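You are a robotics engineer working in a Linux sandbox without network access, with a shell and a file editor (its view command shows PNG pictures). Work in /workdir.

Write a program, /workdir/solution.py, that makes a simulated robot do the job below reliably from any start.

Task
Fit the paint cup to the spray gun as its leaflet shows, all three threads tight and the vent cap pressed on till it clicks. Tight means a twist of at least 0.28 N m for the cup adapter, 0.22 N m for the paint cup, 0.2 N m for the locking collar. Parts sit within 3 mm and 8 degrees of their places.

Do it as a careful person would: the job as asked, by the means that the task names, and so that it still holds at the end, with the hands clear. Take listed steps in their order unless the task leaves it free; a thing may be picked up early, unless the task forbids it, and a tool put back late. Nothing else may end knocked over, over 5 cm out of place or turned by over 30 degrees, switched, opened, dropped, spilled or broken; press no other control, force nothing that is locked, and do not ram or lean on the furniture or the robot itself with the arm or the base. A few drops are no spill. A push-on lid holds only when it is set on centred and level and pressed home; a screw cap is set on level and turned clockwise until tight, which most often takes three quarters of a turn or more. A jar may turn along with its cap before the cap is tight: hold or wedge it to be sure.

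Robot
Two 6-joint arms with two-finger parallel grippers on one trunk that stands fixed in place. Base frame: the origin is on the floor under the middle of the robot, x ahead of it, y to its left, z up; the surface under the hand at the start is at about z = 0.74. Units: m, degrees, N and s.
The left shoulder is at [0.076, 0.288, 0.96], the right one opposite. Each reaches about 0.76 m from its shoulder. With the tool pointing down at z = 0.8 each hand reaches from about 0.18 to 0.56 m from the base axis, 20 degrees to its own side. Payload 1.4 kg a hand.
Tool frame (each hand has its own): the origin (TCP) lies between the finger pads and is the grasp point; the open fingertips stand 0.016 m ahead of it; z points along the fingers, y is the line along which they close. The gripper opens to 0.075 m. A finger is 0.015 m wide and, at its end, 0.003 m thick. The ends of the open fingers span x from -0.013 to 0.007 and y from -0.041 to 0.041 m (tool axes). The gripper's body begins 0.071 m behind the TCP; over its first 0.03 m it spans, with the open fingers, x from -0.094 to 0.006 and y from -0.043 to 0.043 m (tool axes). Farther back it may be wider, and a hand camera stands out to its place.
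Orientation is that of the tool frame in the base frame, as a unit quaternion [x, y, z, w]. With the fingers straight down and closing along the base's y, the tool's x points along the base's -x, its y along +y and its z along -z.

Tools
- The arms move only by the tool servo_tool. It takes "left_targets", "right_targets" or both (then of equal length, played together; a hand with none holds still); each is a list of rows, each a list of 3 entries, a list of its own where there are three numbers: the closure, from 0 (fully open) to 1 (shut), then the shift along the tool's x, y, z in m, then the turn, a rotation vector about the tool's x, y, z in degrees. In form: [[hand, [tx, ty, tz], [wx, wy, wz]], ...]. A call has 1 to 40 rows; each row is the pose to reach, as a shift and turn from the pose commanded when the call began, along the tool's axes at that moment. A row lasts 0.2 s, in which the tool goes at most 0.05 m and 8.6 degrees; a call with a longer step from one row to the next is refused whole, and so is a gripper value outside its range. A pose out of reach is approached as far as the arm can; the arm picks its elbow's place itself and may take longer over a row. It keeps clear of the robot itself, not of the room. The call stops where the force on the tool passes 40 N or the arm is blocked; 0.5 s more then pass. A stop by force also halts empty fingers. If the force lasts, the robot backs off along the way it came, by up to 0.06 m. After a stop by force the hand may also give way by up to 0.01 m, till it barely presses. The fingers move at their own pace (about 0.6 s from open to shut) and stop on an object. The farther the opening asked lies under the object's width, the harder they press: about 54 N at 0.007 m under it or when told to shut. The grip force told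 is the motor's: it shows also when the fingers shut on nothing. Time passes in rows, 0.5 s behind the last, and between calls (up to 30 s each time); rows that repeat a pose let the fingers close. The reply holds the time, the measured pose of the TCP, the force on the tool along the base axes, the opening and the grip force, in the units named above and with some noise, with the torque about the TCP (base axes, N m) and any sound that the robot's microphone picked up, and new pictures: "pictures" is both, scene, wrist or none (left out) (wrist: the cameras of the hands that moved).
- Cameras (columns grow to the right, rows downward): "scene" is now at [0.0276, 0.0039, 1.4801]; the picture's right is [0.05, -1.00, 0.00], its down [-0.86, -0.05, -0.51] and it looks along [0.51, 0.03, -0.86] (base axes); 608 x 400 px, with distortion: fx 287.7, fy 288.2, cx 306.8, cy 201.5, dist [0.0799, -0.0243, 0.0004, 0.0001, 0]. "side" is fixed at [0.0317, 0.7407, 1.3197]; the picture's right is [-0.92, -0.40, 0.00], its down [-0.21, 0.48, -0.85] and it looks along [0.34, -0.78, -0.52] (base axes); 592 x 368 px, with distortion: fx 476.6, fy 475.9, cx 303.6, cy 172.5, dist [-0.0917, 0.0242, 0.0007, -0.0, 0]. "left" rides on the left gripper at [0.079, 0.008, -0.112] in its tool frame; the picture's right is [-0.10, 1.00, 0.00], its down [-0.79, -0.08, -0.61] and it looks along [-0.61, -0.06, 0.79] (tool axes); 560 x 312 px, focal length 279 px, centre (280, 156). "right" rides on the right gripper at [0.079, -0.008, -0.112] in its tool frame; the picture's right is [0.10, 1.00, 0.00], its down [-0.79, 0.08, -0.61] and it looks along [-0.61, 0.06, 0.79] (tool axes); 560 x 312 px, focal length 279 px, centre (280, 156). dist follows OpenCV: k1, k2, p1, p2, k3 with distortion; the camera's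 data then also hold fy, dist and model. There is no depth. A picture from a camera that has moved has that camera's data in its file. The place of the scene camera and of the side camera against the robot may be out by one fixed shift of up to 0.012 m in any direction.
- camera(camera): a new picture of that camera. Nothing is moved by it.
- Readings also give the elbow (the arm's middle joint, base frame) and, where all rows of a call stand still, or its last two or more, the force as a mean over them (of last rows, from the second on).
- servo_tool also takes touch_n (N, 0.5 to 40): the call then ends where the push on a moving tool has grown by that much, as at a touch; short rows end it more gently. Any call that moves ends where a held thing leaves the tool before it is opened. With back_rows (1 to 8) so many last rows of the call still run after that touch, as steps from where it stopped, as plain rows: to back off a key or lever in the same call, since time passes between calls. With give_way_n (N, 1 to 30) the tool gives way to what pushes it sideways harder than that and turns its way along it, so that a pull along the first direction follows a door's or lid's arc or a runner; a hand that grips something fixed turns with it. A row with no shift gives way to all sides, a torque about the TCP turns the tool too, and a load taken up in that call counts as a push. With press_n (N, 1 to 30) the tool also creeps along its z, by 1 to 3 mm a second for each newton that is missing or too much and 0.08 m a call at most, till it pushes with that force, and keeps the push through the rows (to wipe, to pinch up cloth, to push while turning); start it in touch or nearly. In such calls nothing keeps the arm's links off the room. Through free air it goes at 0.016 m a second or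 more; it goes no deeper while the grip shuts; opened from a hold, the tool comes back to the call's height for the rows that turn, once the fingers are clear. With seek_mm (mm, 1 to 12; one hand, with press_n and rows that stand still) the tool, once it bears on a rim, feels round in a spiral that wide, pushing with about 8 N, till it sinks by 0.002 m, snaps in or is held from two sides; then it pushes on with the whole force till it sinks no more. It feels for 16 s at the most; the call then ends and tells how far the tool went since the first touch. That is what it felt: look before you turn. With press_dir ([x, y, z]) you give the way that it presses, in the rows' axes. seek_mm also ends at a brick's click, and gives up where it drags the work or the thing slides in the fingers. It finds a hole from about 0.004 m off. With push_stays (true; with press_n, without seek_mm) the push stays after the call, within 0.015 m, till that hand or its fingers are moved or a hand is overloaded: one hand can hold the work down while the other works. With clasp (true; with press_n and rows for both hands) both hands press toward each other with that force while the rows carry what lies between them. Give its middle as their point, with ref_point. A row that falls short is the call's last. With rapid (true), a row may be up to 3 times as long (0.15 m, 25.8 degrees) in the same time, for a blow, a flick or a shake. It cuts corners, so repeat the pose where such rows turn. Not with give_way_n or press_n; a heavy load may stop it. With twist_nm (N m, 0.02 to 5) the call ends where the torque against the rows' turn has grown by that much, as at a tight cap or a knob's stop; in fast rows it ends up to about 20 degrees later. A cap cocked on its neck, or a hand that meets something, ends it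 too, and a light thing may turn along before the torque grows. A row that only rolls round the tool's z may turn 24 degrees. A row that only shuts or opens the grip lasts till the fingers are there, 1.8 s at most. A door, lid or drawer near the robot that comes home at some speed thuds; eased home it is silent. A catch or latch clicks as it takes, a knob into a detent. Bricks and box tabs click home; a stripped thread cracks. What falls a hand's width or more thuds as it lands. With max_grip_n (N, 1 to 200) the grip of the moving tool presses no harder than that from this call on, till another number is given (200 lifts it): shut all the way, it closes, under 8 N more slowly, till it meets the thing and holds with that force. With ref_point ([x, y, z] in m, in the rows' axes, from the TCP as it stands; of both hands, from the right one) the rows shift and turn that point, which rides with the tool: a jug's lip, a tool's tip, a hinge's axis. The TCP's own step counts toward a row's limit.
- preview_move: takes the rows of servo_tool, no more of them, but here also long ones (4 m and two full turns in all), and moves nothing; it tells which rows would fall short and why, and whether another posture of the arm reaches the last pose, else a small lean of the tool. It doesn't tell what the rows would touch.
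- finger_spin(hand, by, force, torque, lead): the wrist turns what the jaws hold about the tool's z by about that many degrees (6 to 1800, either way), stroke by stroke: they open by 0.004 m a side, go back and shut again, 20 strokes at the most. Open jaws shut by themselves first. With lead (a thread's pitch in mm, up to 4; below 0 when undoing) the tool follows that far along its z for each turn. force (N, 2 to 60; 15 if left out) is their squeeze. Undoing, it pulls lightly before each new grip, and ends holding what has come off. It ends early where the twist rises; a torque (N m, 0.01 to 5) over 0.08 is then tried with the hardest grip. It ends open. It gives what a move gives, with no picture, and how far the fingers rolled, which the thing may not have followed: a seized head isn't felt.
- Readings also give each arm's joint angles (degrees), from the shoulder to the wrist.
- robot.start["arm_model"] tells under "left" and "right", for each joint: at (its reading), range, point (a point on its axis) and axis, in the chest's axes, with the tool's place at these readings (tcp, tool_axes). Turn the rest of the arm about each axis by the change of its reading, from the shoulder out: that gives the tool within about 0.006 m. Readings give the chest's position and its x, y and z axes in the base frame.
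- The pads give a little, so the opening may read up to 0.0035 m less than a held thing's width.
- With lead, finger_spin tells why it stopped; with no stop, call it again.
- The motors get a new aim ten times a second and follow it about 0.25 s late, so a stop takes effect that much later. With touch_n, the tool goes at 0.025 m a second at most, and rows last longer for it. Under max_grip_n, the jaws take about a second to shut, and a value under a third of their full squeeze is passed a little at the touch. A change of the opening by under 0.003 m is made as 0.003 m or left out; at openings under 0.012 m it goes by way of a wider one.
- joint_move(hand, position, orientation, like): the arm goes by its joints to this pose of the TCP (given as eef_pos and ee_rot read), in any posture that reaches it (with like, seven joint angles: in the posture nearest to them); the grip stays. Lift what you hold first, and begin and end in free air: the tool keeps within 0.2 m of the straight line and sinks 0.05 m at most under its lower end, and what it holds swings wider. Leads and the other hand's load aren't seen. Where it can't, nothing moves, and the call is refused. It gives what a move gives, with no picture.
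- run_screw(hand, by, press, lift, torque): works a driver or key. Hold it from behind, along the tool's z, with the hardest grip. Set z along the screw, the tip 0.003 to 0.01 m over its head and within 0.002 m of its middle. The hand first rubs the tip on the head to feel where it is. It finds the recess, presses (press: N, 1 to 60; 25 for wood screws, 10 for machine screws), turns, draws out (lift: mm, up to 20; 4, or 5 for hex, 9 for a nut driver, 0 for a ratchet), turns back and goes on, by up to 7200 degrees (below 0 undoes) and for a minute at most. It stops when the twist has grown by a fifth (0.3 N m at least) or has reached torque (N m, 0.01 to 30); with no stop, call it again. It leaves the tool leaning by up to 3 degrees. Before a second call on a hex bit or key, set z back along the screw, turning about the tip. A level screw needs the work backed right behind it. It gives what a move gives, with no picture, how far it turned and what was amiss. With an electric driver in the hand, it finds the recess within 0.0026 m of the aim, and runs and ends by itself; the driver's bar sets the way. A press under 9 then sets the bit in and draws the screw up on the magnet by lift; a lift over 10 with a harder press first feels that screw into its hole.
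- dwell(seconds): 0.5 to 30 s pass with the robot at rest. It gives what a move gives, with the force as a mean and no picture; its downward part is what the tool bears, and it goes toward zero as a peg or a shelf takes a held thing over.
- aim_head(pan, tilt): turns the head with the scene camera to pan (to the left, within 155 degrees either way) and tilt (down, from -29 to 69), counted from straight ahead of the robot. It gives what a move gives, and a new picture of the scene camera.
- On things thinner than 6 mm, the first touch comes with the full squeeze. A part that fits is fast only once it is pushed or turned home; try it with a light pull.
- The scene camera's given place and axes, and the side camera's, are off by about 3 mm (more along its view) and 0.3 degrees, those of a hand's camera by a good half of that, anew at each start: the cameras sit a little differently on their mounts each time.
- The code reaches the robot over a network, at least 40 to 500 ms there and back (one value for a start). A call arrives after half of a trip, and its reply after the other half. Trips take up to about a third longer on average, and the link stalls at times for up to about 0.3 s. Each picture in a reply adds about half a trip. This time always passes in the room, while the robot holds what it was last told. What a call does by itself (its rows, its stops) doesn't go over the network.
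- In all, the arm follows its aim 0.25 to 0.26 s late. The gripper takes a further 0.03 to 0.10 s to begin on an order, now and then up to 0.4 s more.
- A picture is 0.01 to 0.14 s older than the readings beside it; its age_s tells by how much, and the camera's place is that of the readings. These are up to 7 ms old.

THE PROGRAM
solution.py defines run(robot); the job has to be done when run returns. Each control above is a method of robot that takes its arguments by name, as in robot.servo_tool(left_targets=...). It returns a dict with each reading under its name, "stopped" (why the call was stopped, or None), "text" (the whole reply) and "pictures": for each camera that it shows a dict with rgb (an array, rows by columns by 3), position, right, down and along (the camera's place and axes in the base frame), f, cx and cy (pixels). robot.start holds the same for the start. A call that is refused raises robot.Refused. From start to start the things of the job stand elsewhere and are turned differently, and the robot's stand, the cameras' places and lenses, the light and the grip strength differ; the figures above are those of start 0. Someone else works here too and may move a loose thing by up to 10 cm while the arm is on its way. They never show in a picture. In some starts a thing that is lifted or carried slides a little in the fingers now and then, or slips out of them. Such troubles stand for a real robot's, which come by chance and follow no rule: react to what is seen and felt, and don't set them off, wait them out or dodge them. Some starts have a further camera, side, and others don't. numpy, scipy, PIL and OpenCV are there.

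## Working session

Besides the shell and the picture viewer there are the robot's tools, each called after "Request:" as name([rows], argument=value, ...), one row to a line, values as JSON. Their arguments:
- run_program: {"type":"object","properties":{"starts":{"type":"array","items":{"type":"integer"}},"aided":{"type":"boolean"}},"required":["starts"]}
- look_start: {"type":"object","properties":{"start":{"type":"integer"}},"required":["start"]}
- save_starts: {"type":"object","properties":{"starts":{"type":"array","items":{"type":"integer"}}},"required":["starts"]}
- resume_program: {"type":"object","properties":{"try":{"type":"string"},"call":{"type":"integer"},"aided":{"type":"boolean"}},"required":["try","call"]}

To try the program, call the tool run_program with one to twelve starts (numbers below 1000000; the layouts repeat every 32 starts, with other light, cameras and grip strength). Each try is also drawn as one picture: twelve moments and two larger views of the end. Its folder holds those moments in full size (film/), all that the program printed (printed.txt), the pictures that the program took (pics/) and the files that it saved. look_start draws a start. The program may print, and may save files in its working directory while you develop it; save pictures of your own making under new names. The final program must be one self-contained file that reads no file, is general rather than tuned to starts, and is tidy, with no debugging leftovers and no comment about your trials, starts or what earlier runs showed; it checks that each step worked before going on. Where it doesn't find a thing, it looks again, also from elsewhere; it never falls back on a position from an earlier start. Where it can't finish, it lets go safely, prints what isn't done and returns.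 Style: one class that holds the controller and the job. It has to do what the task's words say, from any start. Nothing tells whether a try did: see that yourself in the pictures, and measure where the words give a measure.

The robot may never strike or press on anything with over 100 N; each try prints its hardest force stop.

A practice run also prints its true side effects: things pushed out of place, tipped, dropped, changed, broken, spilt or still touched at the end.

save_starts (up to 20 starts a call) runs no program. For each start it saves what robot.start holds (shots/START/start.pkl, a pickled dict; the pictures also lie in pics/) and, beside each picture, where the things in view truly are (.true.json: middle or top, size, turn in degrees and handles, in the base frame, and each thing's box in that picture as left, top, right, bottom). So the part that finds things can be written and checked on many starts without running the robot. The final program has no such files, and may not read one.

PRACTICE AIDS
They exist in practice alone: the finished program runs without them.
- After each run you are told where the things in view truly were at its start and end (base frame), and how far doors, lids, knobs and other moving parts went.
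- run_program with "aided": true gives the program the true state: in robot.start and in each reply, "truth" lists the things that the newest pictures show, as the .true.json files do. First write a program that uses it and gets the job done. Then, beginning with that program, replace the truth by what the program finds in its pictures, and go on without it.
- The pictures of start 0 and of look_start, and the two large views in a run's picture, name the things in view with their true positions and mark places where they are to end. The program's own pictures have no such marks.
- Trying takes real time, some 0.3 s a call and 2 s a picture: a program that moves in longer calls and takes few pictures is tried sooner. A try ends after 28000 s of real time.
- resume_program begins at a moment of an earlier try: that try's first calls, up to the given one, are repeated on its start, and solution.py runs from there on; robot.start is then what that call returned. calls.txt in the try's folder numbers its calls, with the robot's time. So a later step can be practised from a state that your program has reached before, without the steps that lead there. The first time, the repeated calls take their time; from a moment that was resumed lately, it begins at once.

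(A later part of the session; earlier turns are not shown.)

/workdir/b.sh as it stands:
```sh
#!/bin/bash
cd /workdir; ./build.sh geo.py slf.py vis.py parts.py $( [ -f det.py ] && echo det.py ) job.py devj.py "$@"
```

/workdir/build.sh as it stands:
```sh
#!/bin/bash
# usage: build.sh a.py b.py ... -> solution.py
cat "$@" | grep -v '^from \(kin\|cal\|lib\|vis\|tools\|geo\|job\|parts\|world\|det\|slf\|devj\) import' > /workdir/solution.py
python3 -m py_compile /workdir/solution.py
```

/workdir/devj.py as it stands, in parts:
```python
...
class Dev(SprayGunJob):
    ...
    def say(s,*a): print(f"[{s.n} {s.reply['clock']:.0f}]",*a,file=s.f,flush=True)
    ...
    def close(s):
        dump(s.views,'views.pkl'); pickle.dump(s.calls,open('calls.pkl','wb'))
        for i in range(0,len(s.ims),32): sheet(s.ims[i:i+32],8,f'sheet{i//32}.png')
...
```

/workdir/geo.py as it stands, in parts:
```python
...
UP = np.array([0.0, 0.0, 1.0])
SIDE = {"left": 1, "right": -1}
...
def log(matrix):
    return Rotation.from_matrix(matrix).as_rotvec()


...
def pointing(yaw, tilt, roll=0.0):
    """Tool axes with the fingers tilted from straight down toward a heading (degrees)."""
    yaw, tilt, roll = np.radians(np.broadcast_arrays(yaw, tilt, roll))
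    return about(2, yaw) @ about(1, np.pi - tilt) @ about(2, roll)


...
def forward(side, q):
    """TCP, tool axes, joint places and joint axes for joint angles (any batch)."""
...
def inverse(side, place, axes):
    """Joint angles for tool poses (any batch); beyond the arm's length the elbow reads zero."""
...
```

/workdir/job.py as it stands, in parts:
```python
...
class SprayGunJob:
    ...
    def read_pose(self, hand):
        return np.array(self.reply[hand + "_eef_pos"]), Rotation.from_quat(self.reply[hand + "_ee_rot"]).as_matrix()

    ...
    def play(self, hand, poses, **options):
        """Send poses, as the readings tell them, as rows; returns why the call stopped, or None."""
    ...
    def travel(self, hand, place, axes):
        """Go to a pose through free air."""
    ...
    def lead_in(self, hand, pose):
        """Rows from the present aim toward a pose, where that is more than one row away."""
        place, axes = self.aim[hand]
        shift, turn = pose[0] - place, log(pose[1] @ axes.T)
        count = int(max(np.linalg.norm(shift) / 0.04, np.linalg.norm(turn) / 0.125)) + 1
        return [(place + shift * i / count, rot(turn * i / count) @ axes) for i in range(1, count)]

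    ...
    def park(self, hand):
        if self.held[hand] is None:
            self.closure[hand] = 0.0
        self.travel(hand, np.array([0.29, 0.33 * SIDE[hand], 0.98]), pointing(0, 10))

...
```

```bash
cd /workdir && cat ex4.py ex5.py ex6.py; cat fitk.py | head -50; cut -c1-200 runs/012_start4/log.txt | head -90
```

```text
from geo import *
import pickle
def run(robot):
    rng=np.random.default_rng(1); out=[]
    def jm(h,p,R): return robot.joint_move(hand=h,position=list(map(float,p)),orientation=Rotation.from_matrix(R).as_quat().tolist())
    P={h:(np.array([0.33,0.38*s,0.98]),pointing(0,10)) for h,s in SIDE.items()}
    for h in SIDE: jm(h,*P[h])
    def ok(h,p,R):
        q=inverse(SIDE[h],p,R); return (q>JOINT_LOW+0.05).all() and (q<JOINT_HIGH-0.05).all() and q[2]>0.45
    def prev(h,poses):
        p0,R0=P[h]; rows=[[0,(R0.T@(p-p0)).tolist(),np.degrees(log(R0.T@R)).tolist()] for p,R in poses]
        try: r=robot.preview_move(**{h+'_targets':rows}); t=r['text']
        except robot.Refused as e: t='REF '+str(e)
        out.append((h,poses,dict(P),t))
    n=0
    while n<120:
        h='left' if n%2 else 'right'; s=SIDE[h]
        y=rng.uniform(-0.1,0.45)*s; z=rng.uniform(0.755,0.95); R=pointing(rng.uniform(-90,50)*s,rng.uniform(-10,70))
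        a=np.array([0.42,y,z]); b=np.array([0.14,y,z])
        if not all(ok(h,a+(b-a)*t,R) for t in (0,0.3,0.5,0.7)): continue
        prev(h,[(a,R),(b,R)]); n+=1
    for k in range(4):
        P['left']=(np.array([0.42,0.05,0.99]),pointing([-35,10,-70,-35][k],[35,35,35,70][k])); jm('left',*P['left']); n=0
        while n<30:
            d=rng.uniform(20,130); R=pointing(d+rng.uniform(-30,30),rng.uniform(20,80)); b=P['left'][0]+rng.normal(0,0.03,3)+[0,0.05,0]; a=b-0.3*pointing(d,90)[:,2]
            if not all(ok('right',a+(b-a)*t,R) for t in (0,0.3,0.5,0.7)): continue
            prev('right',[(a,R),(b,R)]); n+=1
    pickle.dump(out,open('prev.pkl','wb'))
    print(out[0][3],out[-1][3])
from devj import *
def run(robot):
    j=Dev(robot)
    try:
        j.setup(); j.checkpoint()
        for name in list(PARTS)[:2]:
            j.name=name; kit=PARTS[name]
            g=j.plan_fitting(name); h=g.hand; j.say(name,h,g.pitch,g.lowest,g.turns)
            j.park(OTHER[h]); ok=j.pick(name,g); j.show(h,f'picked {ok}')
            j.bring(name,g); j.tr(name); j.checkpoint(g=g,name=name)
            for i in range(9):
                st=j.slide(h,-0.003*j.stack[0].axis,step=0.0015,rest=1); j.show(h,f'down {st}')
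                if j.reply[h+'_ft_force'][2]>10: break
            j.note('line',name,*j.watch(h),np.zeros(3),0); j.tr(name); j.checkpoint(g=g,name=name)
            if kit.twist: break
            j.set_opening(h,2*kit.band[0]+0.012); j.held[h]=None; j.stack.append(j.seat(name)); j.slide(h,0.04*UP); j.look(h); j.tr(name)
    finally: j.close()
from devj import *
def run(robot):
    j=Dev(robot); h='left'; np.set_printoptions(precision=2)
    try:
        j.park('right'); j.park(h); rng=np.random.default_rng(0)
        def dither(p,R,amps,n):
            q=inverse(1,p,R); out=[]
            for i,a in enumerate(amps): out+=[forward(1,q+np.radians(a)*(-1)**i*np.array([1,-1,1,-1,1,1]))[:2]]*n
            return out+[(p,R)]*2
        for mode in ('plain','rest8','d2','d3'):
            j.travel(h,np.array([0.45,0.08,0.95]),pointing(-35,35)); j.play(h,[j.aim[h]]*8); goal=j.read_pose(h)[0]
            for k in range(4):
                goal=goal+rng.normal(0,0.0015,3); es=[]
                for it in range(3):
                    e=goal-j.read_pose(h)[0]; es.append(e*1000); p,R=j.aim[h]; p=p+e
                    j.play(h,{'plain':[(p,R)]*2,'rest8':[(p,R)]*9,'d2':dither(p,R,[0.7,0.55,0.4,0.25],2),'d3':dither(p,R,[0.4,0.3,0.2],1)}[mode])
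                es.append((goal-j.read_pose(h)[0])*1000); j.say(mode,np.linalg.norm(es,axis=1),es[1],es[3],'lag',(j.read_pose(h)[0]-j.aim[h][0])*1000)
        # time course
        j.travel(h,np.array([0.42,0.12,0.93]),pointing(-35,35))
        for i in range(6): j.say('creep',(j.read_pose(h)[0]-j.aim[h][0])*1000,np.degrees(inverse(1,*j.aim[h])-inverse(1,*j.read_pose(h)))); j.call('dwell',seconds=1)
        j.closure[h]=1
        j.travel(h,np.array([0.46,0.30,0.80]),pointing(0,40)); st=j.slide(h,-0.05*UP,step=0.005,touch_n=4); j.show(h,str(st))
        p,R=j.read_pose(h); q=inverse(1,p,R); _,_,P,A=forward(1,q); K=np.array([80,80,80,10,10,10.])
        for F in ([0,0,-5],[0,0,-10],[0,0,-15],[0,0,-20],[0,5,-20],[0,-5,-20],[5,0,-20],[-5,0,-20],[0,0,-10]):
            dq=np.cross(A,p-P)@F/K; pose=forward(1,q+dq)[:2]; a=j.aim[h]
            j.play(h,[(a[0]+(pose[0]-a[0])*t,rot(t*log(pose[1]@a[1].T))@a[1]) for t in (0.25,0.5,0.75,1,1,1,1)])
            r=j.reply; j.say(F,'F',r[h+'_ft_force'],r[h+'_torque'],'moved',(j.read_pose(h)[0]-p)*1000,np.degrees(log(j.read_pose(h)[1]@R.T)),'dq',np.degrees(q+dq-inverse(1,*j.read_pose(h))),'tau',-(np.cross(A,p-P)@r[h+'_ft_force']+A@r[h+'_torque']))
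        j.call('dwell',seconds=4); j.show(h,'later')
        j.play(h,j.lead_in(h,(p,R))+[(p,R)]*2); j.show(h,'back')
        j.play(h,[j.aim[h]]*12,press_n=12,press_dir=(-R[2]).tolist()); j.show(h,'press'); j.say(j.reply['text'][-500:])
        j.call('dwell',seconds=1); j.show(h,'later')
        j.slide(h,0.04*UP); j.show(h,'up')
    finally: j.close()
import sys,pickle,numpy as np
from kin import *
from tools import *
from scipy.optimize import least_squares
np.set_printoptions(precision=2,suppress=True,linewidth=200)
arm={h:Arm(load(0)['arm_model'][h],np.array([0,0,0.96])) for h in ('left','right')}
def grav(A,q):
    p,R,P,Ax=A.fk(q)
    # link masses
    com=[(P[1]+P[2])/2,(P[2]+P[3])/2,(P[3]+P[4])/2,P[5],P[5]+0.04*R[:,2]]; m=[1.5,1.0,0.4,0.4,0.8]
    tau=np.zeros(6)
    for j in range(6):
        for k in range(max(0,j-1),5): tau[j]+=m[k]*9.81*np.cross(com[k]-P[j],[0,0,-1])@Ax[j]
    return tau
for run in sys.argv[1:]:
  V,X=pickle.load(open(f'tmp/ba_{run}.pkl','rb'))
  for h in arm:
    W=[v for v in V if v['h']==h]
    for i,v in enumerate(W): v['dir']=np.sign(v['q']-W[i-1]['q']) if i else np.zeros(6)
  V=[v for v in V if v['n']>45]
  for v in V: v['tau']=grav(arm[v['h']],v['q']); v['f']=arm[v['h']].fk(v['q'])[:2]
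  print(run,'fk err mm',np.mean([np.linalg.norm(v['f'][0]-v['p']) for v in V])*1000,'tau',np.mean([v['tau'] for v in V],0),np.std([v['tau'] for v in V],0))
  for mode in ('off','off+grav','off+grav+dir','off+grav+gain'):
    def res(x,raw=False):
        out=[]
        G=rot(x[:3])
        for v in V:
            k=x[7:].reshape(2,-1)[int(v['h']=='right')]
            dq=k[:6].copy()
            if 'grav' in mode: dq+=k[12:18]*v['tau']
            if 'dir' in mode: dq+=k[18:24]*v['dir']
            if 'gain' in mode: dq+=k[18:24]*(v['q']-np.radians([20,10,90,60,90,0]))
            p,R=arm[v['h']].fk(v['q']+dq)[:2]; p0,R0=v['f']
            D=R@R0.T; Rc=D@v['R']@rot(k[6:9]); tc=p+D@(v['t']-p0)+R@k[9:12]
            c=np.array([0.3,0,0.9])
            out.append(np.r_[(G@(v['tb']-c)*(1+x[6])+c+x[3:6]-tc)*1000,np.degrees(log(Rc.T@G@v['Rb']))*5])
        if raw: return np.array(out)
        k=x[7:].reshape(2,-1)
        return np.r_[np.ravel(out),k[:,:6].ravel()/0.05,k[:,6:9].ravel()/0.004,k[:,9:12].ravel()/0.002,k[:,12:].ravel()/0.02]
    o=least_squares(res,np.zeros(7+48),loss='soft_l1',max_nfev=15)
    r=res(o.x,True); print(mode,'rms mm',np.sqrt((r[:,:3]**2).mean(0)),'deg',np.sqrt((r[:,3:]**2).mean(0))/5,'med',np.median(np.abs(r),0),'scale',o.x[6])
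    for k in o.x[7:].reshape(2,-1): print('    off',np.degrees(k[:6]),'cam',np.degrees(k[6:9]),k[9:12]*1000,'grav',np.degrees(k[12:18]),'x',np.degrees(k[18:]))
[7 14] plain [1.   0.92 0.93 0.82] [-0.81  0.4  -0.14] [-0.71  0.4  -0.04] lag [ 0.06  0.25 -0.83]
[10 18] plain [0.85 0.76 0.76 1.15] [-0.35 -0.3   0.6 ] [ 0.55 -0.1   1.  ] lag [ 0.22  0.96 -3.04]
[13 22] plain [2.83 2.28 1.64 0.74] [ 1.5   0.92 -1.45] [-0.2  -0.28 -0.65] lag [-1.99  0.1   0.42]
[16 26] plain [2.49 2.12 2.7  2.3 ] [-1.9  -0.32 -0.89] [ 0.9  -0.12  2.11] lag [ 0.2   2.15 -2.61]
[21 38] rest8 [3.97 2.16 1.56 0.77] [-0.69 -0.23  2.03] [ 0.11 -0.23  0.73] lag [-0.02  1.24 -3.54]
[24 47] rest8 [1.46 0.69 0.44 1.81] [0.31 0.56 0.26] [-0.49 -0.04 -1.74] lag [-0.06  0.38 -2.21]
[27 55] rest8 [2.46 1.36 1.07 1.25] [ 1.33  0.22 -0.14] [-0.17  0.02 -1.24] lag [-2.25  0.32 -0.6 ]
[30 63] rest8 [2.24 1.14 0.63 0.56] [ 0.58 -0.38 -0.91] [-0.42  0.22  0.29] lag [-1.9   0.26 -0.28]
[35 76] d2 [1.76 0.8  1.05 1.76] [-0.54 -0.06  0.58] [ 1.36  0.94 -0.62] lag [-1.44 -0.16 -0.6 ]
[38 85] d2 [0.38 0.82 0.8  1.35] [-0.53 -0.25 -0.58] [0.07 0.75 1.12] lag [-0.76  0.07 -0.95]
[41 94] d2 [1.74 0.57 0.74 1.01] [ 0.26 -0.46 -0.22] [-0.04  0.94  0.38] lag [-1.14 -0.45 -0.38]
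[44 103] d2 [1.74 1.54 1.77 1.12] [-0.33 -1.34 -0.69] [-0.03  0.16  1.11] lag [-0.24 -0.24  0.6 ]
[49 112] d3 [1.54 0.87 0.75 0.8 ] [-0.78 -0.09  0.38] [0.42 0.11 0.68] lag [-0.84 -0.26 -1.78]
[52 118] d3 [4.35 3.1  0.77 0.9 ] [ 0.66 -0.68 -2.95] [-0.84  0.32 -0.05] lag [-0.21 -0.21  1.78]
[55 124] d3 [1.93 1.71 0.74 0.63] [0.98 0.39 1.34] [-0.12 -0.51  0.34] lag [-0.95  0.23  0.75]
[58 130] d3 [3.73 3.1  0.95 2.85] [0.11 0.28 3.08] [-1.09  0.28 -2.62] lag [-0.07 -0.   -0.6 ]
[59 132] creep [-0.6  -0.22  0.85] [-0.21 -0.02  0.33 -0.54 -0.41 -0.19]
[60 134] creep [-0.8  -0.22  0.35] [-0.28 -0.09  0.34 -0.59 -0.57 -0.32]
[61 136] creep [-0.8  -0.12  0.35] [-0.26 -0.08  0.33 -0.59 -0.56 -0.3 ]
[62 138] creep [-0.8  -0.02  0.35] [-0.19 -0.07  0.32 -0.58 -0.38 -0.17]
[63 139] creep [-0.8  -0.02  0.35] [-0.19 -0.07  0.32 -0.58 -0.38 -0.17]
[64 141] creep [-0.7   0.18  0.35] [-0.15 -0.07  0.32 -0.59 -0.36 -0.14]
[67 149] None part  tcp [460.63 300.89 752.08] lag [0.61 0.9  2.09] F [0.4, 0.4, 0.0] T [0.0, 0.02, -0.01] w 0.0 44.9
[68 151] [0, 0, -5] F [0.7, -0.5, 0.8] [0.02, -0.01, 0.04] moved [-19.6   0.5 -15. ] [0.   4.75 0.01] dq [0.09 0.39 0.41 0.27 0.04 0.08] tau [-0.16  0.46  0.51  0.26  0.04 -0.04]
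[69 154] [0, 0, -10] F [0.6, -0.2, 5.8] [0.02, -0.04, -0.02] moved [-20.8  -0.2 -15.3] [-0.1   4.75 -0.03] dq [ 0.03  1.84  0.99  4.07  0.1  -0.01] tau [-0.1   2.39  1.74  0.89  0.03  0.02]
[70 156] [0, 0, -15] F [-0.6, 0.1, 12.5] [0.0, -0.13, -0.01] moved [-21.7  -0.4 -15.3] [-0.25  4.71  0.03] dq [ 0.05  3.32  1.62  7.82  0.19 -0.13] tau [ 0.03  4.81  2.97  1.56 -0.01  0.01]
[71 158] [0, 0, -20] F [-2.9, 0.0, 19.3] [0.01, -0.22, -0.02] moved [-23.6  -1.2 -16.1] [-0.39  5.07 -0.26] dq [ 0.03  4.73  2.38 11.12  0.46  0.01] tau [-0.02  7.04  3.76  2.01  0.    0.02]
[72 160] [0, 5, -20] F [0.0, -0.2, 14.1] [-0.04, -0.21, -0.04] moved [-22.1  23.  -16.8] [4.3  4.3  3.57] dq [-0.21  4.2   2.13 12.75 -0.1  -0.33] tau [-0.12  5.62  3.71  1.96  0.09 -0.  ]
[73 163] [0, -5, -20] F [0.1, -0.6, 14.2] [0.02, -0.19, 0.01] moved [-20.8 -26.2 -17. ] [-5.28  4.32 -3.56] dq [ 0.12  3.95  2.48 12.69  0.76 -0.33] tau [-0.23  5.66  3.75  1.98  0.08 -0.02]
[74 165] [5, 0, -20] F [-0.7, -0.2, 8.8] [0.0, -0.1, 0.03] moved [-15.8  -2.4 -16.7] [-0.47  3.26 -0.05] dq [-0.18  2.99  1.07  7.69  0.25 -0.39] tau [-0.05  3.34  1.98  1.05  0.01 -0.03]
[75 168]    > stopped in row 7 (left hand): the arm was blocked (hand on something outside); the commanded pose is now the measured one
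[75 168] [-5, 0, -20] F [1.1, 0.2, -0.3] [0.03, -0.07, 0.03] moved [-14.6  -1.7 -13.6] [-0.54  2.68 -0.2 ] dq [ 0.    5.    3.89 20.02  0.53 -0.17] tau [ 0.11  0.18  0.47  0.26 -0.07  0.01]
[76 170] [0, 0, -10] F [2.6, 0.0, 5.0] [0.01, -0.1, 0.02] moved [-23.   -1.9 -15.3] [-0.64  4.97 -0.23] dq [ 0.03  2.09  0.65  3.95  0.65 -0.18] tau [ 0.02  2.55  2.46  1.27 -0.02 -0.01]
[77 175] later part  tcp [437.52 299.   737.22] lag [28.96 -1.78 21.33] F [1.9, 0.5, 4.5] T [-0.02, -0.06, 0.01] w 0.0 44.9
[78 177] back part  tcp [445.53 299.6  744.27] lag [-15.1  -1.3  -8.1] F [-0.6, 0.7, -0.2] T [0.0, -0.01, 0.01] w 0.0 44.9
[79 180] press part  tcp [481.59 299.9  728.72] lag [0. 0. 0.] F [0.6, 1.0, 5.7] T [-0.03, -0.08, 0.01] w 0.0 45.3
[79 180] [0.001, 0.996, -0.001, 0.091]
right_ft_force: [0.1, -1.2, 0.6]
right_mean force: [-0.21, -0.18, -0.07]
right_torque: [0.01, 0.02, 0.04]
right_grip_width: 0.0751
right_finger_force: 0.0
right_joint angles: [-6.9, -8.7, 0.0, 111.4, 66.8, 88.9, -6.6]
right_elbow: [0.04, -0.2983, 1.2209]
left joints allow a turn about the tool's z of: [120.0, -120.0]
chest position: [0.0, 0.0001, 0.96]
chest axes: [[1.0, 0.0, 0.0001], [0.0, 1.0, 0.0], [-0.0001, 0.0, 1.0]]
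head pan, tilt: [15.8, 66.0]
stops so far: 1
[80 182] later part  tcp [481.59 299.8  728.82] lag [ 0.  -0.1  0.1] F [0.5, 0.5, 6.1] T [0.0, -0.06, -0.01] w 0.0 45.0
[81 183] up part  tcp [453.53 300.6  738.31] lag [-27.89   0.7  -30.97] F [0.7, -0.1, -1.3] T [-0.01, -0.05, -0.01] w 0.0 45.2
```

```bash
cd /workdir && cat > ex8.py <<'EOF'
from devj import *
def run(robot):
    j=Dev(robot); np.set_printoptions(precision=2)
    try:
        j.park('right'); j.park('left')
        for h,p,R in (('left',[0.40,0.12,0.96],pointing(-35,5)),('left',[0.47,0.08,0.96],pointing(-35,40)),('right',[0.5,-0.1,0.96],pointing(10,35,30))):
            s=SIDE[h]; p=np.array(p)
            if h=='right': j.park('left')
            j.travel(h,p+0.02*UP,R); qT=inverse(s,p,R); qU=inverse(s,p+0.012*UP,R); d=np.sign(qT-qU)
            j.say(h,'dq',np.degrees(qT-qU))
            def rd(): return inverse(s,*j.read_pose(h))
            def rows(qs,**k): 
                P=[forward(s,q)[:2] for q in qs]; return j.play(h,j.lead_in(h,P[0])+P,**k)
            for mode in ('plain','ex'):
                lag=np.zeros(6); qP=qU if mode=='plain' else qT-d*np.maximum(np.abs(qT-qU),np.radians([1,1,1,2,2,2]))
                for it in range(4):
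                    rows([qP+lag]*2+[qP+lag+(qT-qP)*t for t in (0.35,0.65,0.85,1,1)])
                    e=qT-rd(); j.say(mode,'err',(j.read_pose(h)[0]-p)*1000,'lag',np.degrees(lag+e)); lag=lag+e if it==0 else lag+0.6*e
                for k in range(1,4):
                    q=inverse(s,p-0.002*k*UP,R); rows([q+lag]*2); j.say('   on',(j.read_pose(h)[0]-p)*1000,'lag',np.degrees(q+lag-rd()))
            # joint by joint staircase, all joints at once
            rows([qT]*2)
            for st in (0.3,0.6,0.9,1.2,1.5,1.8,1.5,1.2,0.9,0.6,0.3,0,-0.3,-0.6):
                q=qT+d*np.radians(st); rows([q]); j.say('  stair',st,d*np.degrees(rd()-qT))
    finally: j.close()
EOF
./b.sh ex8.py
```

```text
(no output)
```

Request:
run_program(starts=[4,33], aided=true)

```text
start 4: the program ran to its end; ended at 148 s after 93 calls; force stops 0; side effects: none; picture: runs/014_start4/film.png
truly, at the start (base frame, m): sealing ring middle [0.463, 0.169, 0.753], turned -56.0 degrees; plug filter middle [0.289, 0.086, 0.761], turned 178.0 degrees; cup liner middle [0.337, 0.351, 0.771], turned 131.0 degrees; paint strainer middle [0.499, -0.193, 0.757], turned -7.0 degrees; cup lid middle [0.33, -0.093, 0.763], turned 57.0 degrees; cup adapter middle [0.395, 0.147, 0.762], turned 95.0 degrees; paint cup middle [0.251, 0.025, 0.78], turned -136.0 degrees; locking collar middle [0.496, -0.101, 0.767], turned -81.0 degrees; vent cap middle [0.46, -0.274, 0.756], turned 125.0 degrees; spray gun middle [0.397, 0.036, 0.817], turned -90.0 degrees; gun parts board middle [0.377, 0.053, 0.791], turned -90.0 degrees; spray gun leaflet middle [0.661, 0.047, 0.873], turned -91.0 degrees
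truly, at the end (base frame, m): sealing ring middle [0.463, 0.169, 0.753], turned -56.0 degrees; plug filter middle [0.289, 0.086, 0.761], turned 178.0 degrees; cup liner middle [0.337, 0.351, 0.771], turned 131.0 degrees; paint strainer middle [0.499, -0.193, 0.757], turned -7.0 degrees; cup lid middle [0.33, -0.093, 0.763], turned 57.0 degrees; cup adapter middle [0.395, 0.147, 0.762], turned 95.0 degrees; paint cup middle [0.251, 0.025, 0.78], turned -136.0 degrees; locking collar middle [0.496, -0.101, 0.767], turned -81.0 degrees; vent cap middle [0.46, -0.274, 0.756], turned 125.0 degrees; spray gun middle [0.397, 0.036, 0.817], turned -90.0 degrees; spray gun leaflet middle [0.661, 0.047, 0.873], turned -91.0 degrees; gun parts board middle [0.377, 0.053, 0.791], turned -90.0 degrees; tester case leaflet middle [0.896, -0.167, 0.873], turned -90.0 degrees

start 33: the program ran to its end; ended at 134 s after 93 calls; force stops 0; side effects: none; picture: runs/014_start33/film.png
truly, at the start (base frame, m): sealing ring middle [0.263, 0.432, 0.753], turned 138.0 degrees; plug filter middle [0.359, 0.331, 0.761], turned 92.0 degrees; cup liner middle [0.263, 0.188, 0.771], turned -17.0 degrees; paint strainer middle [0.199, 0.045, 0.757], turned -104.0 degrees; cup lid middle [0.456, -0.005, 0.763], turned -117.0 degrees; cup adapter middle [0.452, 0.252, 0.762], turned -100.0 degrees; paint cup middle [0.42, 0.095, 0.78], turned 102.0 degrees; locking collar middle [0.224, -0.17, 0.767], turned 104.0 degrees; vent cap middle [0.225, -0.101, 0.756], turned 51.0 degrees; spray gun middle [0.347, 0.086, 0.817], turned -90.0 degrees; gun parts board middle [0.327, 0.103, 0.791], turned -90.0 degrees; spray gun leaflet middle [0.616, 0.115, 0.873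], turned -92.0 degrees
truly, at the end (base frame, m): sealing ring middle [0.263, 0.432, 0.753], turned 138.0 degrees; plug filter middle [0.359, 0.331, 0.761], turned 92.0 degrees; cup liner middle [0.263, 0.188, 0.771], turned -17.0 degrees; paint strainer middle [0.199, 0.045, 0.757], turned -104.0 degrees; cup lid middle [0.456, -0.005, 0.763], turned -117.0 degrees; cup adapter middle [0.452, 0.252, 0.762], turned -100.0 degrees; paint cup middle [0.42, 0.095, 0.78], turned 102.0 degrees; locking collar middle [0.224, -0.17, 0.767], turned 104.0 degrees; vent cap middle [0.225, -0.101, 0.756], turned 51.0 degrees; spray gun middle [0.347, 0.086, 0.817], turned -90.0 degrees; spray gun leaflet middle [0.616, 0.115, 0.873], turned -92.0 degrees; gun parts board middle [0.327, 0.103, 0.791], turned -90.0 degrees; tester case leaflet middle [0.846, -0.117, 0.873], turned -90.0 degrees
```

```bash
cd /workdir && cut -c1-160 runs/014_start4/log.txt; grep -v stair runs/014_start33/log.txt | cut -c1-160
```

```text
[3 7] left dq [ 0.  -0.3  3.2 -2.9  0.   0. ]
[4 10] plain err [0.7 0.5 2.6] lag [ 0.15  0.45 -0.05  0.14  0.14  0.23]
[5 12] plain err [-1.1  0.4 -0.4] lag [ 0.16  0.31  0.04 -0.22  0.2   0.08]
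[6 14] plain err [ 1.1 -0.7  0.7] lag [ 0.06  0.01  0.71 -0.42 -0.09 -0.11]
[7 17] plain err [-1.1  0.4 -3. ] lag [ 0.    0.   -0.07 -0.09 -0.15 -0.04]
[8 18]    on [-0.9  0.3 -3. ] lag [-0.05 -0.18  0.22 -0.48 -0.25 -0.05]
[9 19]    on [-0.1 -0.3 -4.1] lag [-0.03 -0.3   0.63 -0.63 -0.16 -0.04]
[10 21]    on [-0.2  0.3 -6.5] lag [ 0.03 -0.2   0.38 -0.48 -0.15  0.03]
[11 23] ex err [ 0.5  0.6 -0.8] lag [ 0.11 -0.11 -0.02  0.06  0.01  0.06]
[12 25] ex err [ 0.2 -0.3 -0.8] lag [ 0.07 -0.66  0.6  -0.44 -0.05 -0.03]
[13 28] ex err [-0.6 -0.2 -0.5] lag [ 0.02 -0.27 -0.02  0.   -0.05 -0.11]
[14 30] ex err [ 0.  -0.1  2.9] lag [ 0.02 -0.36  0.83 -0.73 -0.06 -0.03]
[15 31]    on [-0.6  0.6 -2. ] lag [ 0.07 -0.34  0.52 -0.64 -0.03  0.05]
[16 33]    on [ 0.4  0.7 -2.7] lag [ 0.14 -0.33  0.81 -0.72 -0.07  0.01]
[17 34]    on [-0.4  0.3 -5.5] lag [ 0.04 -0.3   0.59 -0.63 -0.05  0.02]
[19 36]   stair 0.3 [ 0.    0.04  0.15  0.15  0.   -0.  ]
[20 38]   stair 0.6 [ 0.    0.35  0.68  0.72  0.   -0.  ]
[21 39]   stair 0.9 [ 0.    0.35  0.71  0.74  0.   -0.  ]
[22 40]   stair 1.2 [0.   0.86 1.32 1.31 0.   0.  ]
[23 41]   stair 1.5 [-0.    1.11  1.38  1.37 -0.   -0.  ]
[24 42]   stair 1.8 [-0.    1.57  2.01  1.88  0.    0.  ]
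[25 43]   stair 1.5 [-0.    1.46  1.8   1.44 -0.   -0.  ]
[26 44]   stair 1.2 [-0.    1.66  2.08  1.77 -0.   -0.  ]
[27 45]   stair 0.9 [-0.    1.5   1.86  1.57  0.   -0.  ]
[28 46]   stair 0.6 [-0.    0.98  0.91  0.67  0.    0.  ]
[29 48]   stair 0.3 [ 0.    0.93  0.88  0.69  0.   -0.  ]
[30 49]   stair 0 [-0.    0.28  0.26  0.11  0.    0.  ]
[31 50]   stair -0.3 [0.   0.28 0.21 0.07 0.   0.  ]
[32 51]   stair -0.6 [-0.   -0.26 -0.24 -0.41  0.    0.  ]
[33 54] left dq [ 0.    0.36  2.28 -2.64  0.    0.  ]
[34 56] plain err [ 0.  -0.5  2.6] lag [-0.09  0.28  0.07 -0.01 -0.15 -0.23]
[35 58] plain err [-0.5 -0.1  0.2] lag [-0.17  0.27  0.21 -0.28 -0.34 -0.45]
[36 61] plain err [0.5 0.  0.1] lag [-0.08  0.08  0.49 -0.46 -0.13 -0.17]
[37 63] plain err [-0.1 -0.3 -0.2] lag [-0.13  0.04  0.53 -0.54 -0.11 -0.11]
[38 64]    on [-0.3 -0.2 -2.3] lag [-0.19  0.    0.58 -0.65 -0.19 -0.04]
[39 66]    on [-1.2  0.7 -5.5] lag [-0.07  0.15  0.14 -0.46  0.01  0.01]
[40 67]    on [-0.3  0.3 -5.8] lag [-0.08  0.16  0.43 -0.53 -0.04  0.01]
[41 69] ex err [ 0.2 -0.8  3.4] lag [-0.11  0.34  0.11  0.02 -0.05  0.13]
[42 72] ex err [-1.5 -0.4 -0.7] lag [-0.24  0.48 -0.18  0.05 -0.07  0.08]
[43 74] ex err [ 0.1  0.6 -2.5] lag [-0.13  0.16 -0.15  0.1  -0.15 -0.05]
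[44 76] ex err [-0.2  0.4  0.4] lag [-0.12  0.43 -0.29  0.19 -0.11 -0.02]
[45 78]    on [-0.1  1.1 -1.2] lag [-0.    0.67 -0.54  0.35 -0.07  0.03]
[46 79]    on [-0.3  0.7 -2.4] lag [-0.07  0.7  -0.39  0.18 -0.11 -0.02]
[47 80]    on [ 0.8  0.1 -5.3] lag [-0.08  0.4  -0.2   0.3  -0.12 -0.02]
[49 83]   stair 0.3 [0.   0.22 0.46 0.41 0.   0.  ]
[50 84]   stair 0.6 [0.   0.16 0.84 0.94 0.   0.  ]
[51 85]   stair 0.9 [0.   0.55 0.84 0.75 0.   0.  ]
[52 86]   stair 1.2 [0.   1.07 0.92 0.87 0.   0.  ]
[53 88]   stair 1.5 [-0.    1.06  1.64  1.65  0.    0.  ]
[54 89]   stair 1.8 [-0.    1.47  1.87  1.82  0.    0.  ]
[55 90]   stair 1.5 [0.   1.58 1.69 1.52 0.   0.  ]
[56 91]   stair 1.2 [0.   1.5  1.1  0.85 0.   0.  ]
[57 92]   stair 0.9 [-0.    1.09  1.04  0.87 -0.    0.  ]
[58 93]   stair 0.6 [-0.    0.99  0.76  0.49 -0.    0.  ]
[59 94]   stair 0.3 [ 0.    1.14  0.04 -0.2   0.   -0.  ]
[60 95]   stair 0 [0.   0.57 0.13 0.02 0.   0.  ]
[61 96]   stair -0.3 [-0.    0.1  -0.12 -0.17 -0.    0.  ]
[62 98]   stair -0.6 [-0.    0.05 -0.35 -0.6   0.    0.  ]
[64 104] right dq [ 0.    0.2   2.46 -2.65  0.    0.  ]
[65 106] plain err [ 0.7 -0.2  4.7] lag [ 0.08  0.29  0.48 -0.38  0.08  0.01]
[66 108] plain err [-0.5 -0.4 -1.7] lag [ 0.12  0.57 -0.38  0.43  0.15  0.11]
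[67 111] plain err [-0.3  0.1  0.4] lag [ 0.1   0.46  0.08 -0.06  0.23  0.25]
[68 113] plain err [-1.1  0.2 -1.1] lag [ 0.03  0.46 -0.12 -0.06  0.18  0.17]
[69 114]    on [-0.6  0.7 -1.6] lag [-0.07  0.57 -0.15 -0.02  0.09  0.03]
[70 116]    on [-0.7 -0.1 -4.2] lag [ 0.04  0.58 -0.26 -0.03  0.14 -0.12]
[71 117]    on [-0.5  0.3 -5.8] lag [-0.02  0.58 -0.21  0.02  0.08 -0.04]
[72 119] ex err [ 0.2 -0.4  3.4] lag [ 0.04  0.5  -0.15  0.15 -0.08 -0.23]
[73 122] ex err [-1.   0.1  1. ] lag [-0.01  0.89 -0.56  0.39 -0.03 -0.09]
[74 124] ex err [-0.1 -0.2  0.4] lag [ 0.03  0.82 -0.46  0.34  0.    0.05]
[75 126] ex err [ 0.2 -0.1 -0.3] lag [ 0.06  0.56 -0.1  -0.    0.04  0.06]
[76 128]    on [ 0.4  0.4 -0.8] lag [ 0.04  0.5   0.28 -0.3   0.09  0.09]
[77 129]    on [-0.3  0.2 -3.5] lag [ 0.04  0.45  0.3  -0.5   0.15  0.17]
[78 130]    on [-0.8  0.1 -6.5] lag [ 0.03  0.51  0.   -0.29  0.15  0.18]
[80 133]   stair 0.3 [-0.    0.26  0.75  0.38 -0.   -0.  ]
[81 134]   stair 0.6 [-0.    0.17  1.08  0.9  -0.   -0.  ]
[82 135]   stair 0.9 [-0.    0.23  1.23  0.98 -0.   -0.  ]
[83 136]   stair 1.2 [ 0.    0.47  2.03  1.65 -0.   -0.  ]
[84 138]   stair 1.5 [-0.    0.77  2.06  1.78 -0.   -0.  ]
[85 139]   stair 1.8 [-0.    1.12  2.12  1.97 -0.   -0.  ]
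[86 140]   stair 1.5 [-0.    1.15  1.92  1.58 -0.   -0.  ]
[87 141]   stair 1.2 [-0.    1.12  1.68  1.46 -0.   -0.  ]
[88 142]   stair 0.9 [ 0.    1.05  1.37  0.8  -0.   -0.  ]
[89 143]   stair 0.6 [-0.    0.61  1.25  0.68 -0.   -0.  ]
[90 144]   stair 0.3 [ 0.    0.38  0.96  0.59 -0.   -0.  ]
[91 146]   stair 0 [ 0.    0.33  0.39  0.09 -0.   -0.  ]
[92 147]   stair -0.3 [ 0.   -0.14  0.26  0.06 -0.   -0.  ]
[93 148]   stair -0.6 [-0.   -0.58 -0.25 -0.31 -0.   -0.  ]
[3 6] left dq [ 0.  -0.3  3.2 -2.9  0.   0. ]
[4 8] plain err [1.1 0.9 0.7] lag [0.22 0.04 0.12 0.02 0.08 0.06]
[5 11] plain err [-0.4 -0.1 -1.1] lag [ 0.18 -0.47  0.59 -0.49  0.05 -0.04]
[6 13] plain err [-0.7  0.  -1.1] lag [ 0.11 -0.43  0.38 -0.41 -0.01  0.12]
[7 15] plain err [-0.1 -1.   0.1] lag [ 0.02 -0.27  0.28 -0.17  0.09  0.15]
[8 16]    on [-0.7 -0.4 -2.7] lag [-0.05 -0.13 -0.1   0.05  0.04  0.2 ]
[9 17]    on [ 0.1 -0.3 -3.9] lag [ 0.03 -0.31  0.36 -0.23  0.04  0.16]
[10 18]    on [-0.3 -0.4 -5.4] lag [-0.02 -0.24  0.36 -0.31  0.04  0.22]
[11 21] ex err [-0.7  0.5 -2.6] lag [ 0.02  0.06 -0.7   0.46  0.03  0.08]
[12 23] ex err [ 0.4 -0.5  2.5] lag [-0.02 -0.1   0.11 -0.16 -0.   -0.02]
[13 25] ex err [ 0.5  0.3 -0.6] lag [ 0.04 -0.45  0.27 -0.29 -0.06  0.02]
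[14 27] ex err [ 0.2 -0.6  0.4] lag [-0.03 -0.49  0.48 -0.41 -0.04 -0.09]
[15 28]    on [ 0.1 -0.5 -1.5] lag [-0.06 -0.58  0.69 -0.57 -0.04 -0.15]
[16 30]    on [-0.2 -0.3 -3.4] lag [-0.06 -0.49  0.57 -0.54 -0.04 -0.14]
[17 31]    on [ 0.1 -0.7 -5.6] lag [-0.09 -0.48  0.52 -0.39 -0.07 -0.18]
[33 48] left dq [ 0.    0.36  2.28 -2.64  0.    0.  ]
[34 51] plain err [ 0.9 -0.3  2. ] lag [-0.    0.11  0.16  0.06 -0.1  -0.16]
[35 53] plain err [-1.1 -0.1  0.9] lag [-0.12  0.15  0.45 -0.52 -0.25 -0.3 ]
[36 55] plain err [ 0.  -0.4 -0.5] lag [-0.16  0.06  0.32 -0.22 -0.35 -0.34]
[37 57] plain err [-1.2  0.4 -3.5] lag [-0.18  0.04 -0.28  0.14 -0.39 -0.4 ]
[38 59]    on [-1.1  0.6 -3.5] lag [-0.18  0.08 -0.28 -0.06 -0.44 -0.43]
[39 60]    on [-0.1  0.4 -3.6] lag [-0.09  0.1   0.02 -0.17 -0.2  -0.06]
[40 61]    on [ 0.4  0.3 -3.6] lag [-0.14  0.16  0.36 -0.44 -0.43 -0.26]
[41 63] ex err [-1.2 -0.1 -0.5] lag [-0.08  0.18 -0.34  0.13  0.03  0.09]
[42 65] ex err [1.2 0.1 3.9] lag [-0.07  0.51 -0.13  0.16 -0.2   0.01]
[43 68] ex err [1.1 0.2 2.5] lag [-0.03  0.33  0.38 -0.32 -0.2   0.06]
[44 70] ex err [0.  0.6 0. ] lag [ 0.09  0.31  0.25 -0.34  0.04  0.03]
[45 71]    on [-0.2  0.1 -1.2] lag [ 0.09  0.4   0.3  -0.42  0.04 -0.16]
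[46 72]    on [ 0.2 -0.2 -3.3] lag [ 0.09  0.2   0.59 -0.64  0.1  -0.05]
[47 73]    on [ 0.   0.4 -5.4] lag [ 0.15  0.29  0.44 -0.59  0.14 -0.  ]
[64 94] right dq [ 0.    0.2   2.46 -2.65  0.    0.  ]
[65 96] plain err [-0.2  0.2  1.7] lag [ 0.01  0.15  0.12 -0.14  0.14  0.16]
[66 98] plain err [0.5 0.2 1.7] lag [-0.    0.11  0.54 -0.48  0.07  0.  ]
[67 101] plain err [0.6 0.3 0.4] lag [-0.02  0.03  0.58 -0.41  0.03 -0.1 ]
[68 103] plain err [ 0.5  0.1 -0.1] lag [-0.01  0.    0.54 -0.33  0.   -0.18]
[69 104]    on [-0.4 -0.4 -3.5] lag [ 0.02 -0.04  0.36 -0.32  0.   -0.27]
[70 105]    on [ 0.3 -0.3 -4.7] lag [ 0.03  0.03  0.34 -0.12 -0.01 -0.23]
[71 106]    on [-0.7 -0.6 -8.5] lag [-0.01 -0.06  0.21 -0.24 -0.09 -0.25]
[72 108] ex err [0.1 0.8 2.9] lag [-0.13  0.09  0.48 -0.44 -0.15 -0.12]
[73 111] ex err [-1.3 -0.7 -2.1] lag [-0.13  0.29 -0.25 -0.   -0.19 -0.05]
[74 113] ex err [1.5 0.4 1. ] lag [-0.12  0.01  0.5  -0.26 -0.22  0.02]
[75 115] ex err [ 0.4 -0.3  1.2] lag [-0.1   0.18  0.39 -0.25 -0.27 -0.01]
[76 116]    on [-0.1  0.1 -1.6] lag [-0.16  0.28  0.19 -0.07 -0.35 -0.07]
[77 118]    on [-0.2  0.2 -3.7] lag [-0.17  0.29  0.16 -0.04 -0.33  0.03]
[78 119]    on [-0.3 -1.  -7.4] lag [-0.01  0.3  -0.21  0.23 -0.21  0.03]
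```

```bash
cd /workdir && cat > ex8.py <<'EOF'
from devj import *
def run(robot):
    j=Dev(robot); np.set_printoptions(precision=2)
    try:
        j.park('right'); j.park('left'); h='left'; p=np.array([0.42,0.12,0.96]); R=pointing(-35,20)
        j.travel(h,p,R); p,R=j.aim[h]
        def go(tag,zs,**k):
            j.play(h,[(p+z*UP/1000,R) for z in zs],**k); r=j.read_pose(h); j.say(tag,(r[0]-j.aim[h][0])*1000,np.degrees(log(r[1]@R.T)),j.reply[h+'_joint angles'])
        for i in range(3): go('still',[0])
        for i in range(8): go('tiny',[0.02*(i+1)])
        for i in range(8): go('0.3',[-0.3*(i+1)])
        for i in range(8): go('ab',[10,10,5,0])
        for i in range(8): go('ab rest',[10,10,5,0,0,0,0,0])
        for i in range(8): go('ab slow',[10,10]+list(np.linspace(9,0,19)))
        for i in range(8): go('ab touch',[10,10,5,0],touch_n=20)
        for i in range(6): go('ab big',[40,40,20,0])
    finally: j.close()
EOF
./b.sh ex8.py
```

```text
(no output)
```

Request:
run_program(starts=[4])

```text
start 4: the program ran to its end; ended at 130 s after 60 calls; force stops 0; side effects: none; picture: runs/015_start4/film.png
truly, at the start (base frame, m): sealing ring middle [0.463, 0.169, 0.753], turned -56.0 degrees; plug filter middle [0.289, 0.086, 0.761], turned 178.0 degrees; cup liner middle [0.337, 0.351, 0.771], turned 131.0 degrees; paint strainer middle [0.499, -0.193, 0.757], turned -7.0 degrees; cup lid middle [0.33, -0.093, 0.763], turned 57.0 degrees; cup adapter middle [0.395, 0.147, 0.762], turned 95.0 degrees; paint cup middle [0.251, 0.025, 0.78], turned -136.0 degrees; locking collar middle [0.496, -0.101, 0.767], turned -81.0 degrees; vent cap middle [0.46, -0.274, 0.756], turned 125.0 degrees; spray gun middle [0.397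, 0.036, 0.817], turned -90.0 degrees; gun parts board middle [0.377, 0.053, 0.791], turned -90.0 degrees; spray gun leaflet middle [0.661, 0.047, 0.873], turned -91.0 degrees
truly, at the end (base frame, m): sealing ring middle [0.463, 0.169, 0.753], turned -56.0 degrees; plug filter middle [0.289, 0.086, 0.761], turned 178.0 degrees; cup liner middle [0.337, 0.351, 0.771], turned 131.0 degrees; paint strainer middle [0.499, -0.193, 0.757], turned -7.0 degrees; cup lid middle [0.33, -0.093, 0.763], turned 57.0 degrees; cup adapter middle [0.395, 0.147, 0.762], turned 95.0 degrees; paint cup middle [0.251, 0.025, 0.78], turned -136.0 degrees; locking collar middle [0.496, -0.101, 0.767], turned -81.0 degrees; vent cap middle [0.46, -0.274, 0.756], turned 125.0 degrees; spray gun middle [0.397, 0.036, 0.817], turned -90.0 degrees; gun parts board middle [0.377, 0.053, 0.791], turned -90.0 degrees; spray gun leaflet middle [0.661, 0.047, 0.873], turned -91.0 degrees
```

```bash
cd /workdir && cut -c1-160 runs/015_start4/log.txt
```

```text
[4 8] still [-0.71  1.9  -0.5 ] [-0.13  0.1  -0.14] [26.0, 19.1, 0.0, 85.8, 54.6, 86.8, -8.5]
[5 10] still [-0.71  1.8  -0.5 ] [-0.13  0.1  -0.14] [26.0, 19.1, 0.0, 85.8, 54.6, 86.8, -8.5]
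[6 11] still [-0.71  1.8  -0.5 ] [-0.13  0.1  -0.14] [26.0, 19.1, 0.0, 85.8, 54.6, 86.8, -8.5]
[7 12] tiny [-0.71  1.8  -0.52] [-0.13  0.1  -0.14] [26.0, 19.1, 0.0, 85.8, 54.6, 86.8, -8.5]
[8 13] tiny [-0.71  1.8  -0.54] [-0.13  0.1  -0.14] [26.0, 19.1, 0.0, 85.8, 54.6, 86.8, -8.5]
[9 14] tiny [-0.71  1.7  -0.56] [-0.13  0.1  -0.14] [26.0, 19.1, 0.0, 85.8, 54.6, 86.8, -8.5]
[10 15] tiny [-0.71  1.7  -0.58] [-0.13  0.1  -0.14] [26.0, 19.1, 0.0, 85.8, 54.6, 86.8, -8.5]
[11 16] tiny [-0.71  1.7  -0.6 ] [-0.13  0.1  -0.14] [26.0, 19.1, 0.0, 85.8, 54.6, 86.8, -8.5]
[12 17] tiny [-0.71  1.7  -0.62] [-0.13  0.1  -0.14] [26.0, 19.1, 0.0, 85.8, 54.5, 86.8, -8.5]
[13 19] tiny [-0.71  1.7  -0.64] [-0.13  0.1  -0.14] [26.0, 19.1, 0.0, 85.8, 54.5, 86.8, -8.5]
[14 20] tiny [-0.71  1.6  -0.66] [-0.13  0.1  -0.14] [26.0, 19.1, 0.0, 85.8, 54.5, 86.8, -8.5]
[15 21] 0.3 [-0.71  1.6  -0.2 ] [-0.13  0.1  -0.14] [26.0, 19.1, 0.0, 85.8, 54.5, 86.8, -8.5]
[16 22] 0.3 [-0.71  1.6   0.1 ] [-0.13  0.1  -0.14] [26.0, 19.1, 0.0, 85.8, 54.5, 86.8, -8.5]
[17 23] 0.3 [-0.71  1.6   0.4 ] [-0.13  0.1  -0.14] [26.0, 19.1, 0.0, 85.8, 54.5, 86.8, -8.5]
[18 24] 0.3 [-0.81  0.9   0.5 ] [-0.13  0.1  -0.14] [26.1, 19.1, 0.0, 85.8, 54.4, 86.8, -8.4]
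[19 25] 0.3 [-0.81  1.    0.9 ] [-0.17 -0.01 -0.14] [26.1, 19.1, 0.0, 85.8, 54.5, 86.8, -8.4]
[20 26] 0.3 [-0.41  0.9   0.7 ] [-0.21 -0.13 -0.17] [26.1, 19.1, 0.0, 86.0, 54.2, 86.8, -8.4]
[21 28] 0.3 [-0.41  1.3   0.8 ] [-0.17 -0.01 -0.14] [26.0, 19.1, 0.0, 86.1, 54.1, 86.8, -8.5]
[22 29] 0.3 [-0.51  0.8   1.  ] [-0.17 -0.01 -0.14] [26.1, 19.1, 0.0, 86.1, 54.1, 86.8, -8.4]
[23 30] ab [-0.01  1.2   0.7 ] [-0.22 -0.11 -0.03] [26.0, 19.1, 0.0, 85.6, 54.5, 86.8, -8.5]
[24 32] ab [-0.21  0.8   1.  ] [-0.22 -0.11 -0.03] [26.1, 19.1, 0.0, 85.5, 54.6, 86.8, -8.4]
[25 34] ab [-0.81  0.6   0.3 ] [-0.19  0.   -0.03] [26.1, 19.1, 0.0, 85.6, 54.6, 86.8, -8.4]
[26 36] ab [-0.21  0.6   1.1 ] [-0.22 -0.11 -0.03] [26.1, 19.1, 0.0, 85.4, 54.7, 86.8, -8.4]
[27 38] ab [0.19 0.2  1.9 ] [-0.26 -0.23 -0.05] [26.1, 19.2, 0.0, 85.3, 54.7, 86.8, -8.4]
[28 39] ab [ 1.29 -0.1   2.9 ] [-0.26 -0.23 -0.05] [26.1, 19.3, 0.0, 84.9, 54.8, 86.8, -8.4]
[29 41] ab [-0.21  0.3   1.  ] [-0.17 -0.01 -0.14] [26.1, 19.2, 0.0, 85.4, 54.7, 86.8, -8.4]
[30 43] ab [-0.21  0.7   0.3 ] [-0.08 -0.03 -0.01] [26.1, 19.2, 0.0, 85.5, 54.6, 86.8, -8.4]
[31 45] ab rest [0.39 0.5  1.5 ] [-0.22 -0.11 -0.03] [26.1, 19.3, 0.0, 85.2, 54.7, 86.8, -8.4]
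[32 48] ab rest [0.09 0.8  1.4 ] [-0.19  0.   -0.03] [26.1, 19.3, 0.0, 85.3, 54.8, 86.8, -8.4]
[33 50] ab rest [-0.01  0.3   1.3 ] [-0.17 -0.01 -0.14] [26.1, 19.3, 0.0, 85.2, 54.8, 86.8, -8.4]
[34 53] ab rest [-0.11  0.8   1.2 ] [-0.19  0.   -0.03] [26.1, 19.3, 0.0, 85.2, 54.9, 86.8, -8.4]
[35 55] ab rest [ 0.69 -0.    1.9 ] [-0.26 -0.23 -0.05] [26.2, 19.3, 0.0, 85.1, 54.8, 86.8, -8.4]
[36 58] ab rest [0.99 0.2  1.6 ] [-0.26 -0.23 -0.05] [26.1, 19.3, 0.0, 85.2, 54.7, 86.8, -8.4]
[37 60] ab rest [0.99 0.1  2.2 ] [-0.26 -0.23 -0.05] [26.1, 19.3, 0.0, 85.0, 54.8, 86.8, -8.4]
[38 63] ab rest [-0.51  0.3   0.1 ] [-0.03  0.07 -0.13] [26.2, 19.2, 0.0, 85.5, 54.6, 86.8, -8.3]
[39 68] ab slow [ 0.19 -0.3   1.4 ] [-0.21 -0.13 -0.17] [26.2, 19.3, 0.0, 85.2, 54.7, 86.8, -8.3]
[40 73] ab slow [-0.11  0.4   1.4 ] [-0.19  0.   -0.03] [26.1, 19.3, 0.0, 85.2, 54.9, 86.8, -8.3]
[41 78] ab slow [-0.01 -0.1   1.7 ] [-0.21 -0.13 -0.17] [26.2, 19.3, 0.0, 85.1, 54.9, 86.8, -8.3]
[42 83] ab slow [ 0.59 -0.6   2.  ] [-0.21 -0.13 -0.17] [26.2, 19.3, 0.0, 85.1, 54.7, 86.8, -8.3]
[43 88] ab slow [0.19 0.3  1.  ] [-0.19  0.   -0.03] [26.1, 19.3, 0.0, 85.3, 54.7, 86.8, -8.3]
[44 94] ab slow [0.29 0.8  0.8 ] [-0.1  -0.03  0.1 ] [26.1, 19.2, 0.0, 85.4, 54.7, 86.8, -8.3]
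[45 99] ab slow [-0.21  0.2   1.1 ] [-0.08 -0.03 -0.01] [26.2, 19.2, 0.0, 85.3, 54.8, 86.8, -8.3]
[46 104] ab slow [ 0.19 -0.4   1.8 ] [-0.26 -0.23 -0.05] [26.2, 19.3, 0.0, 85.1, 54.7, 86.8, -8.3]
[47 106] ab touch [ 0.49 -0.8   0.8 ] [-0.21 -0.13 -0.17] [26.3, 19.4, 0.0, 85.2, 54.6, 86.8, -8.3]
[48 108] ab touch [-0.01 -0.    0.4 ] [-0.05  0.07 -0.02] [26.2, 19.4, 0.0, 85.3, 54.7, 86.8, -8.3]
[49 110] ab touch [-0.11 -0.2   1.1 ] [-0.17 -0.01 -0.14] [26.2, 19.4, 0.0, 85.1, 54.9, 86.8, -8.3]
[50 112] ab touch [ 0.19 -0.4   0.7 ] [-0.17 -0.01 -0.14] [26.2, 19.4, 0.0, 85.2, 54.7, 86.8, -8.3]
[51 114] ab touch [ 0.09 -0.5   1.  ] [-0.22 -0.11 -0.03] [26.2, 19.3, 0.0, 85.2, 54.7, 86.8, -8.3]
[52 116] ab touch [ 0.39 -0.    0.6 ] [-0.22 -0.11 -0.03] [26.1, 19.4, 0.0, 85.3, 54.6, 86.8, -8.3]
[53 118] ab touch [-0.01 -0.1   0.7 ] [-0.19  0.   -0.03] [26.2, 19.4, 0.0, 85.2, 54.8, 86.8, -8.3]
[54 119] ab touch [-0.61 -0.   -0.9 ] [-0.05  0.07 -0.02] [26.2, 19.3, 0.0, 85.6, 54.5, 86.8, -8.3]
[55 121] ab big [-1.61 -0.2  -0.9 ] [ 0.01  0.18 -0.13] [26.3, 19.3, 0.0, 85.7, 54.6, 86.9, -8.2]
[56 123] ab big [-0.71 -0.6   0.2 ] [-0.17 -0.01 -0.14] [26.3, 19.2, 0.0, 85.6, 54.5, 86.8, -8.3]
[57 125] ab big [ 0.29 -0.5   2.5 ] [-0.22 -0.11 -0.03] [26.2, 19.3, 0.0, 85.0, 55.0, 86.8, -8.3]
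[58 126] ab big [ 2.19 -2.3   2.9 ] [-0.4  -0.31 -0.07] [26.3, 19.6, 0.0, 84.4, 54.9, 86.8, -8.2]
[59 128] ab big [ 0.19 -0.6  -0.1 ] [-0.07  0.32 -0.16] [26.2, 19.7, 0.0, 84.9, 55.0, 86.8, -8.3]
[60 130] ab big [ 0.29 -0.1  -0.2 ] [-0.12  0.22 -0.04] [26.2, 19.6, 0.0, 85.1, 54.8, 86.8, -8.3]
```

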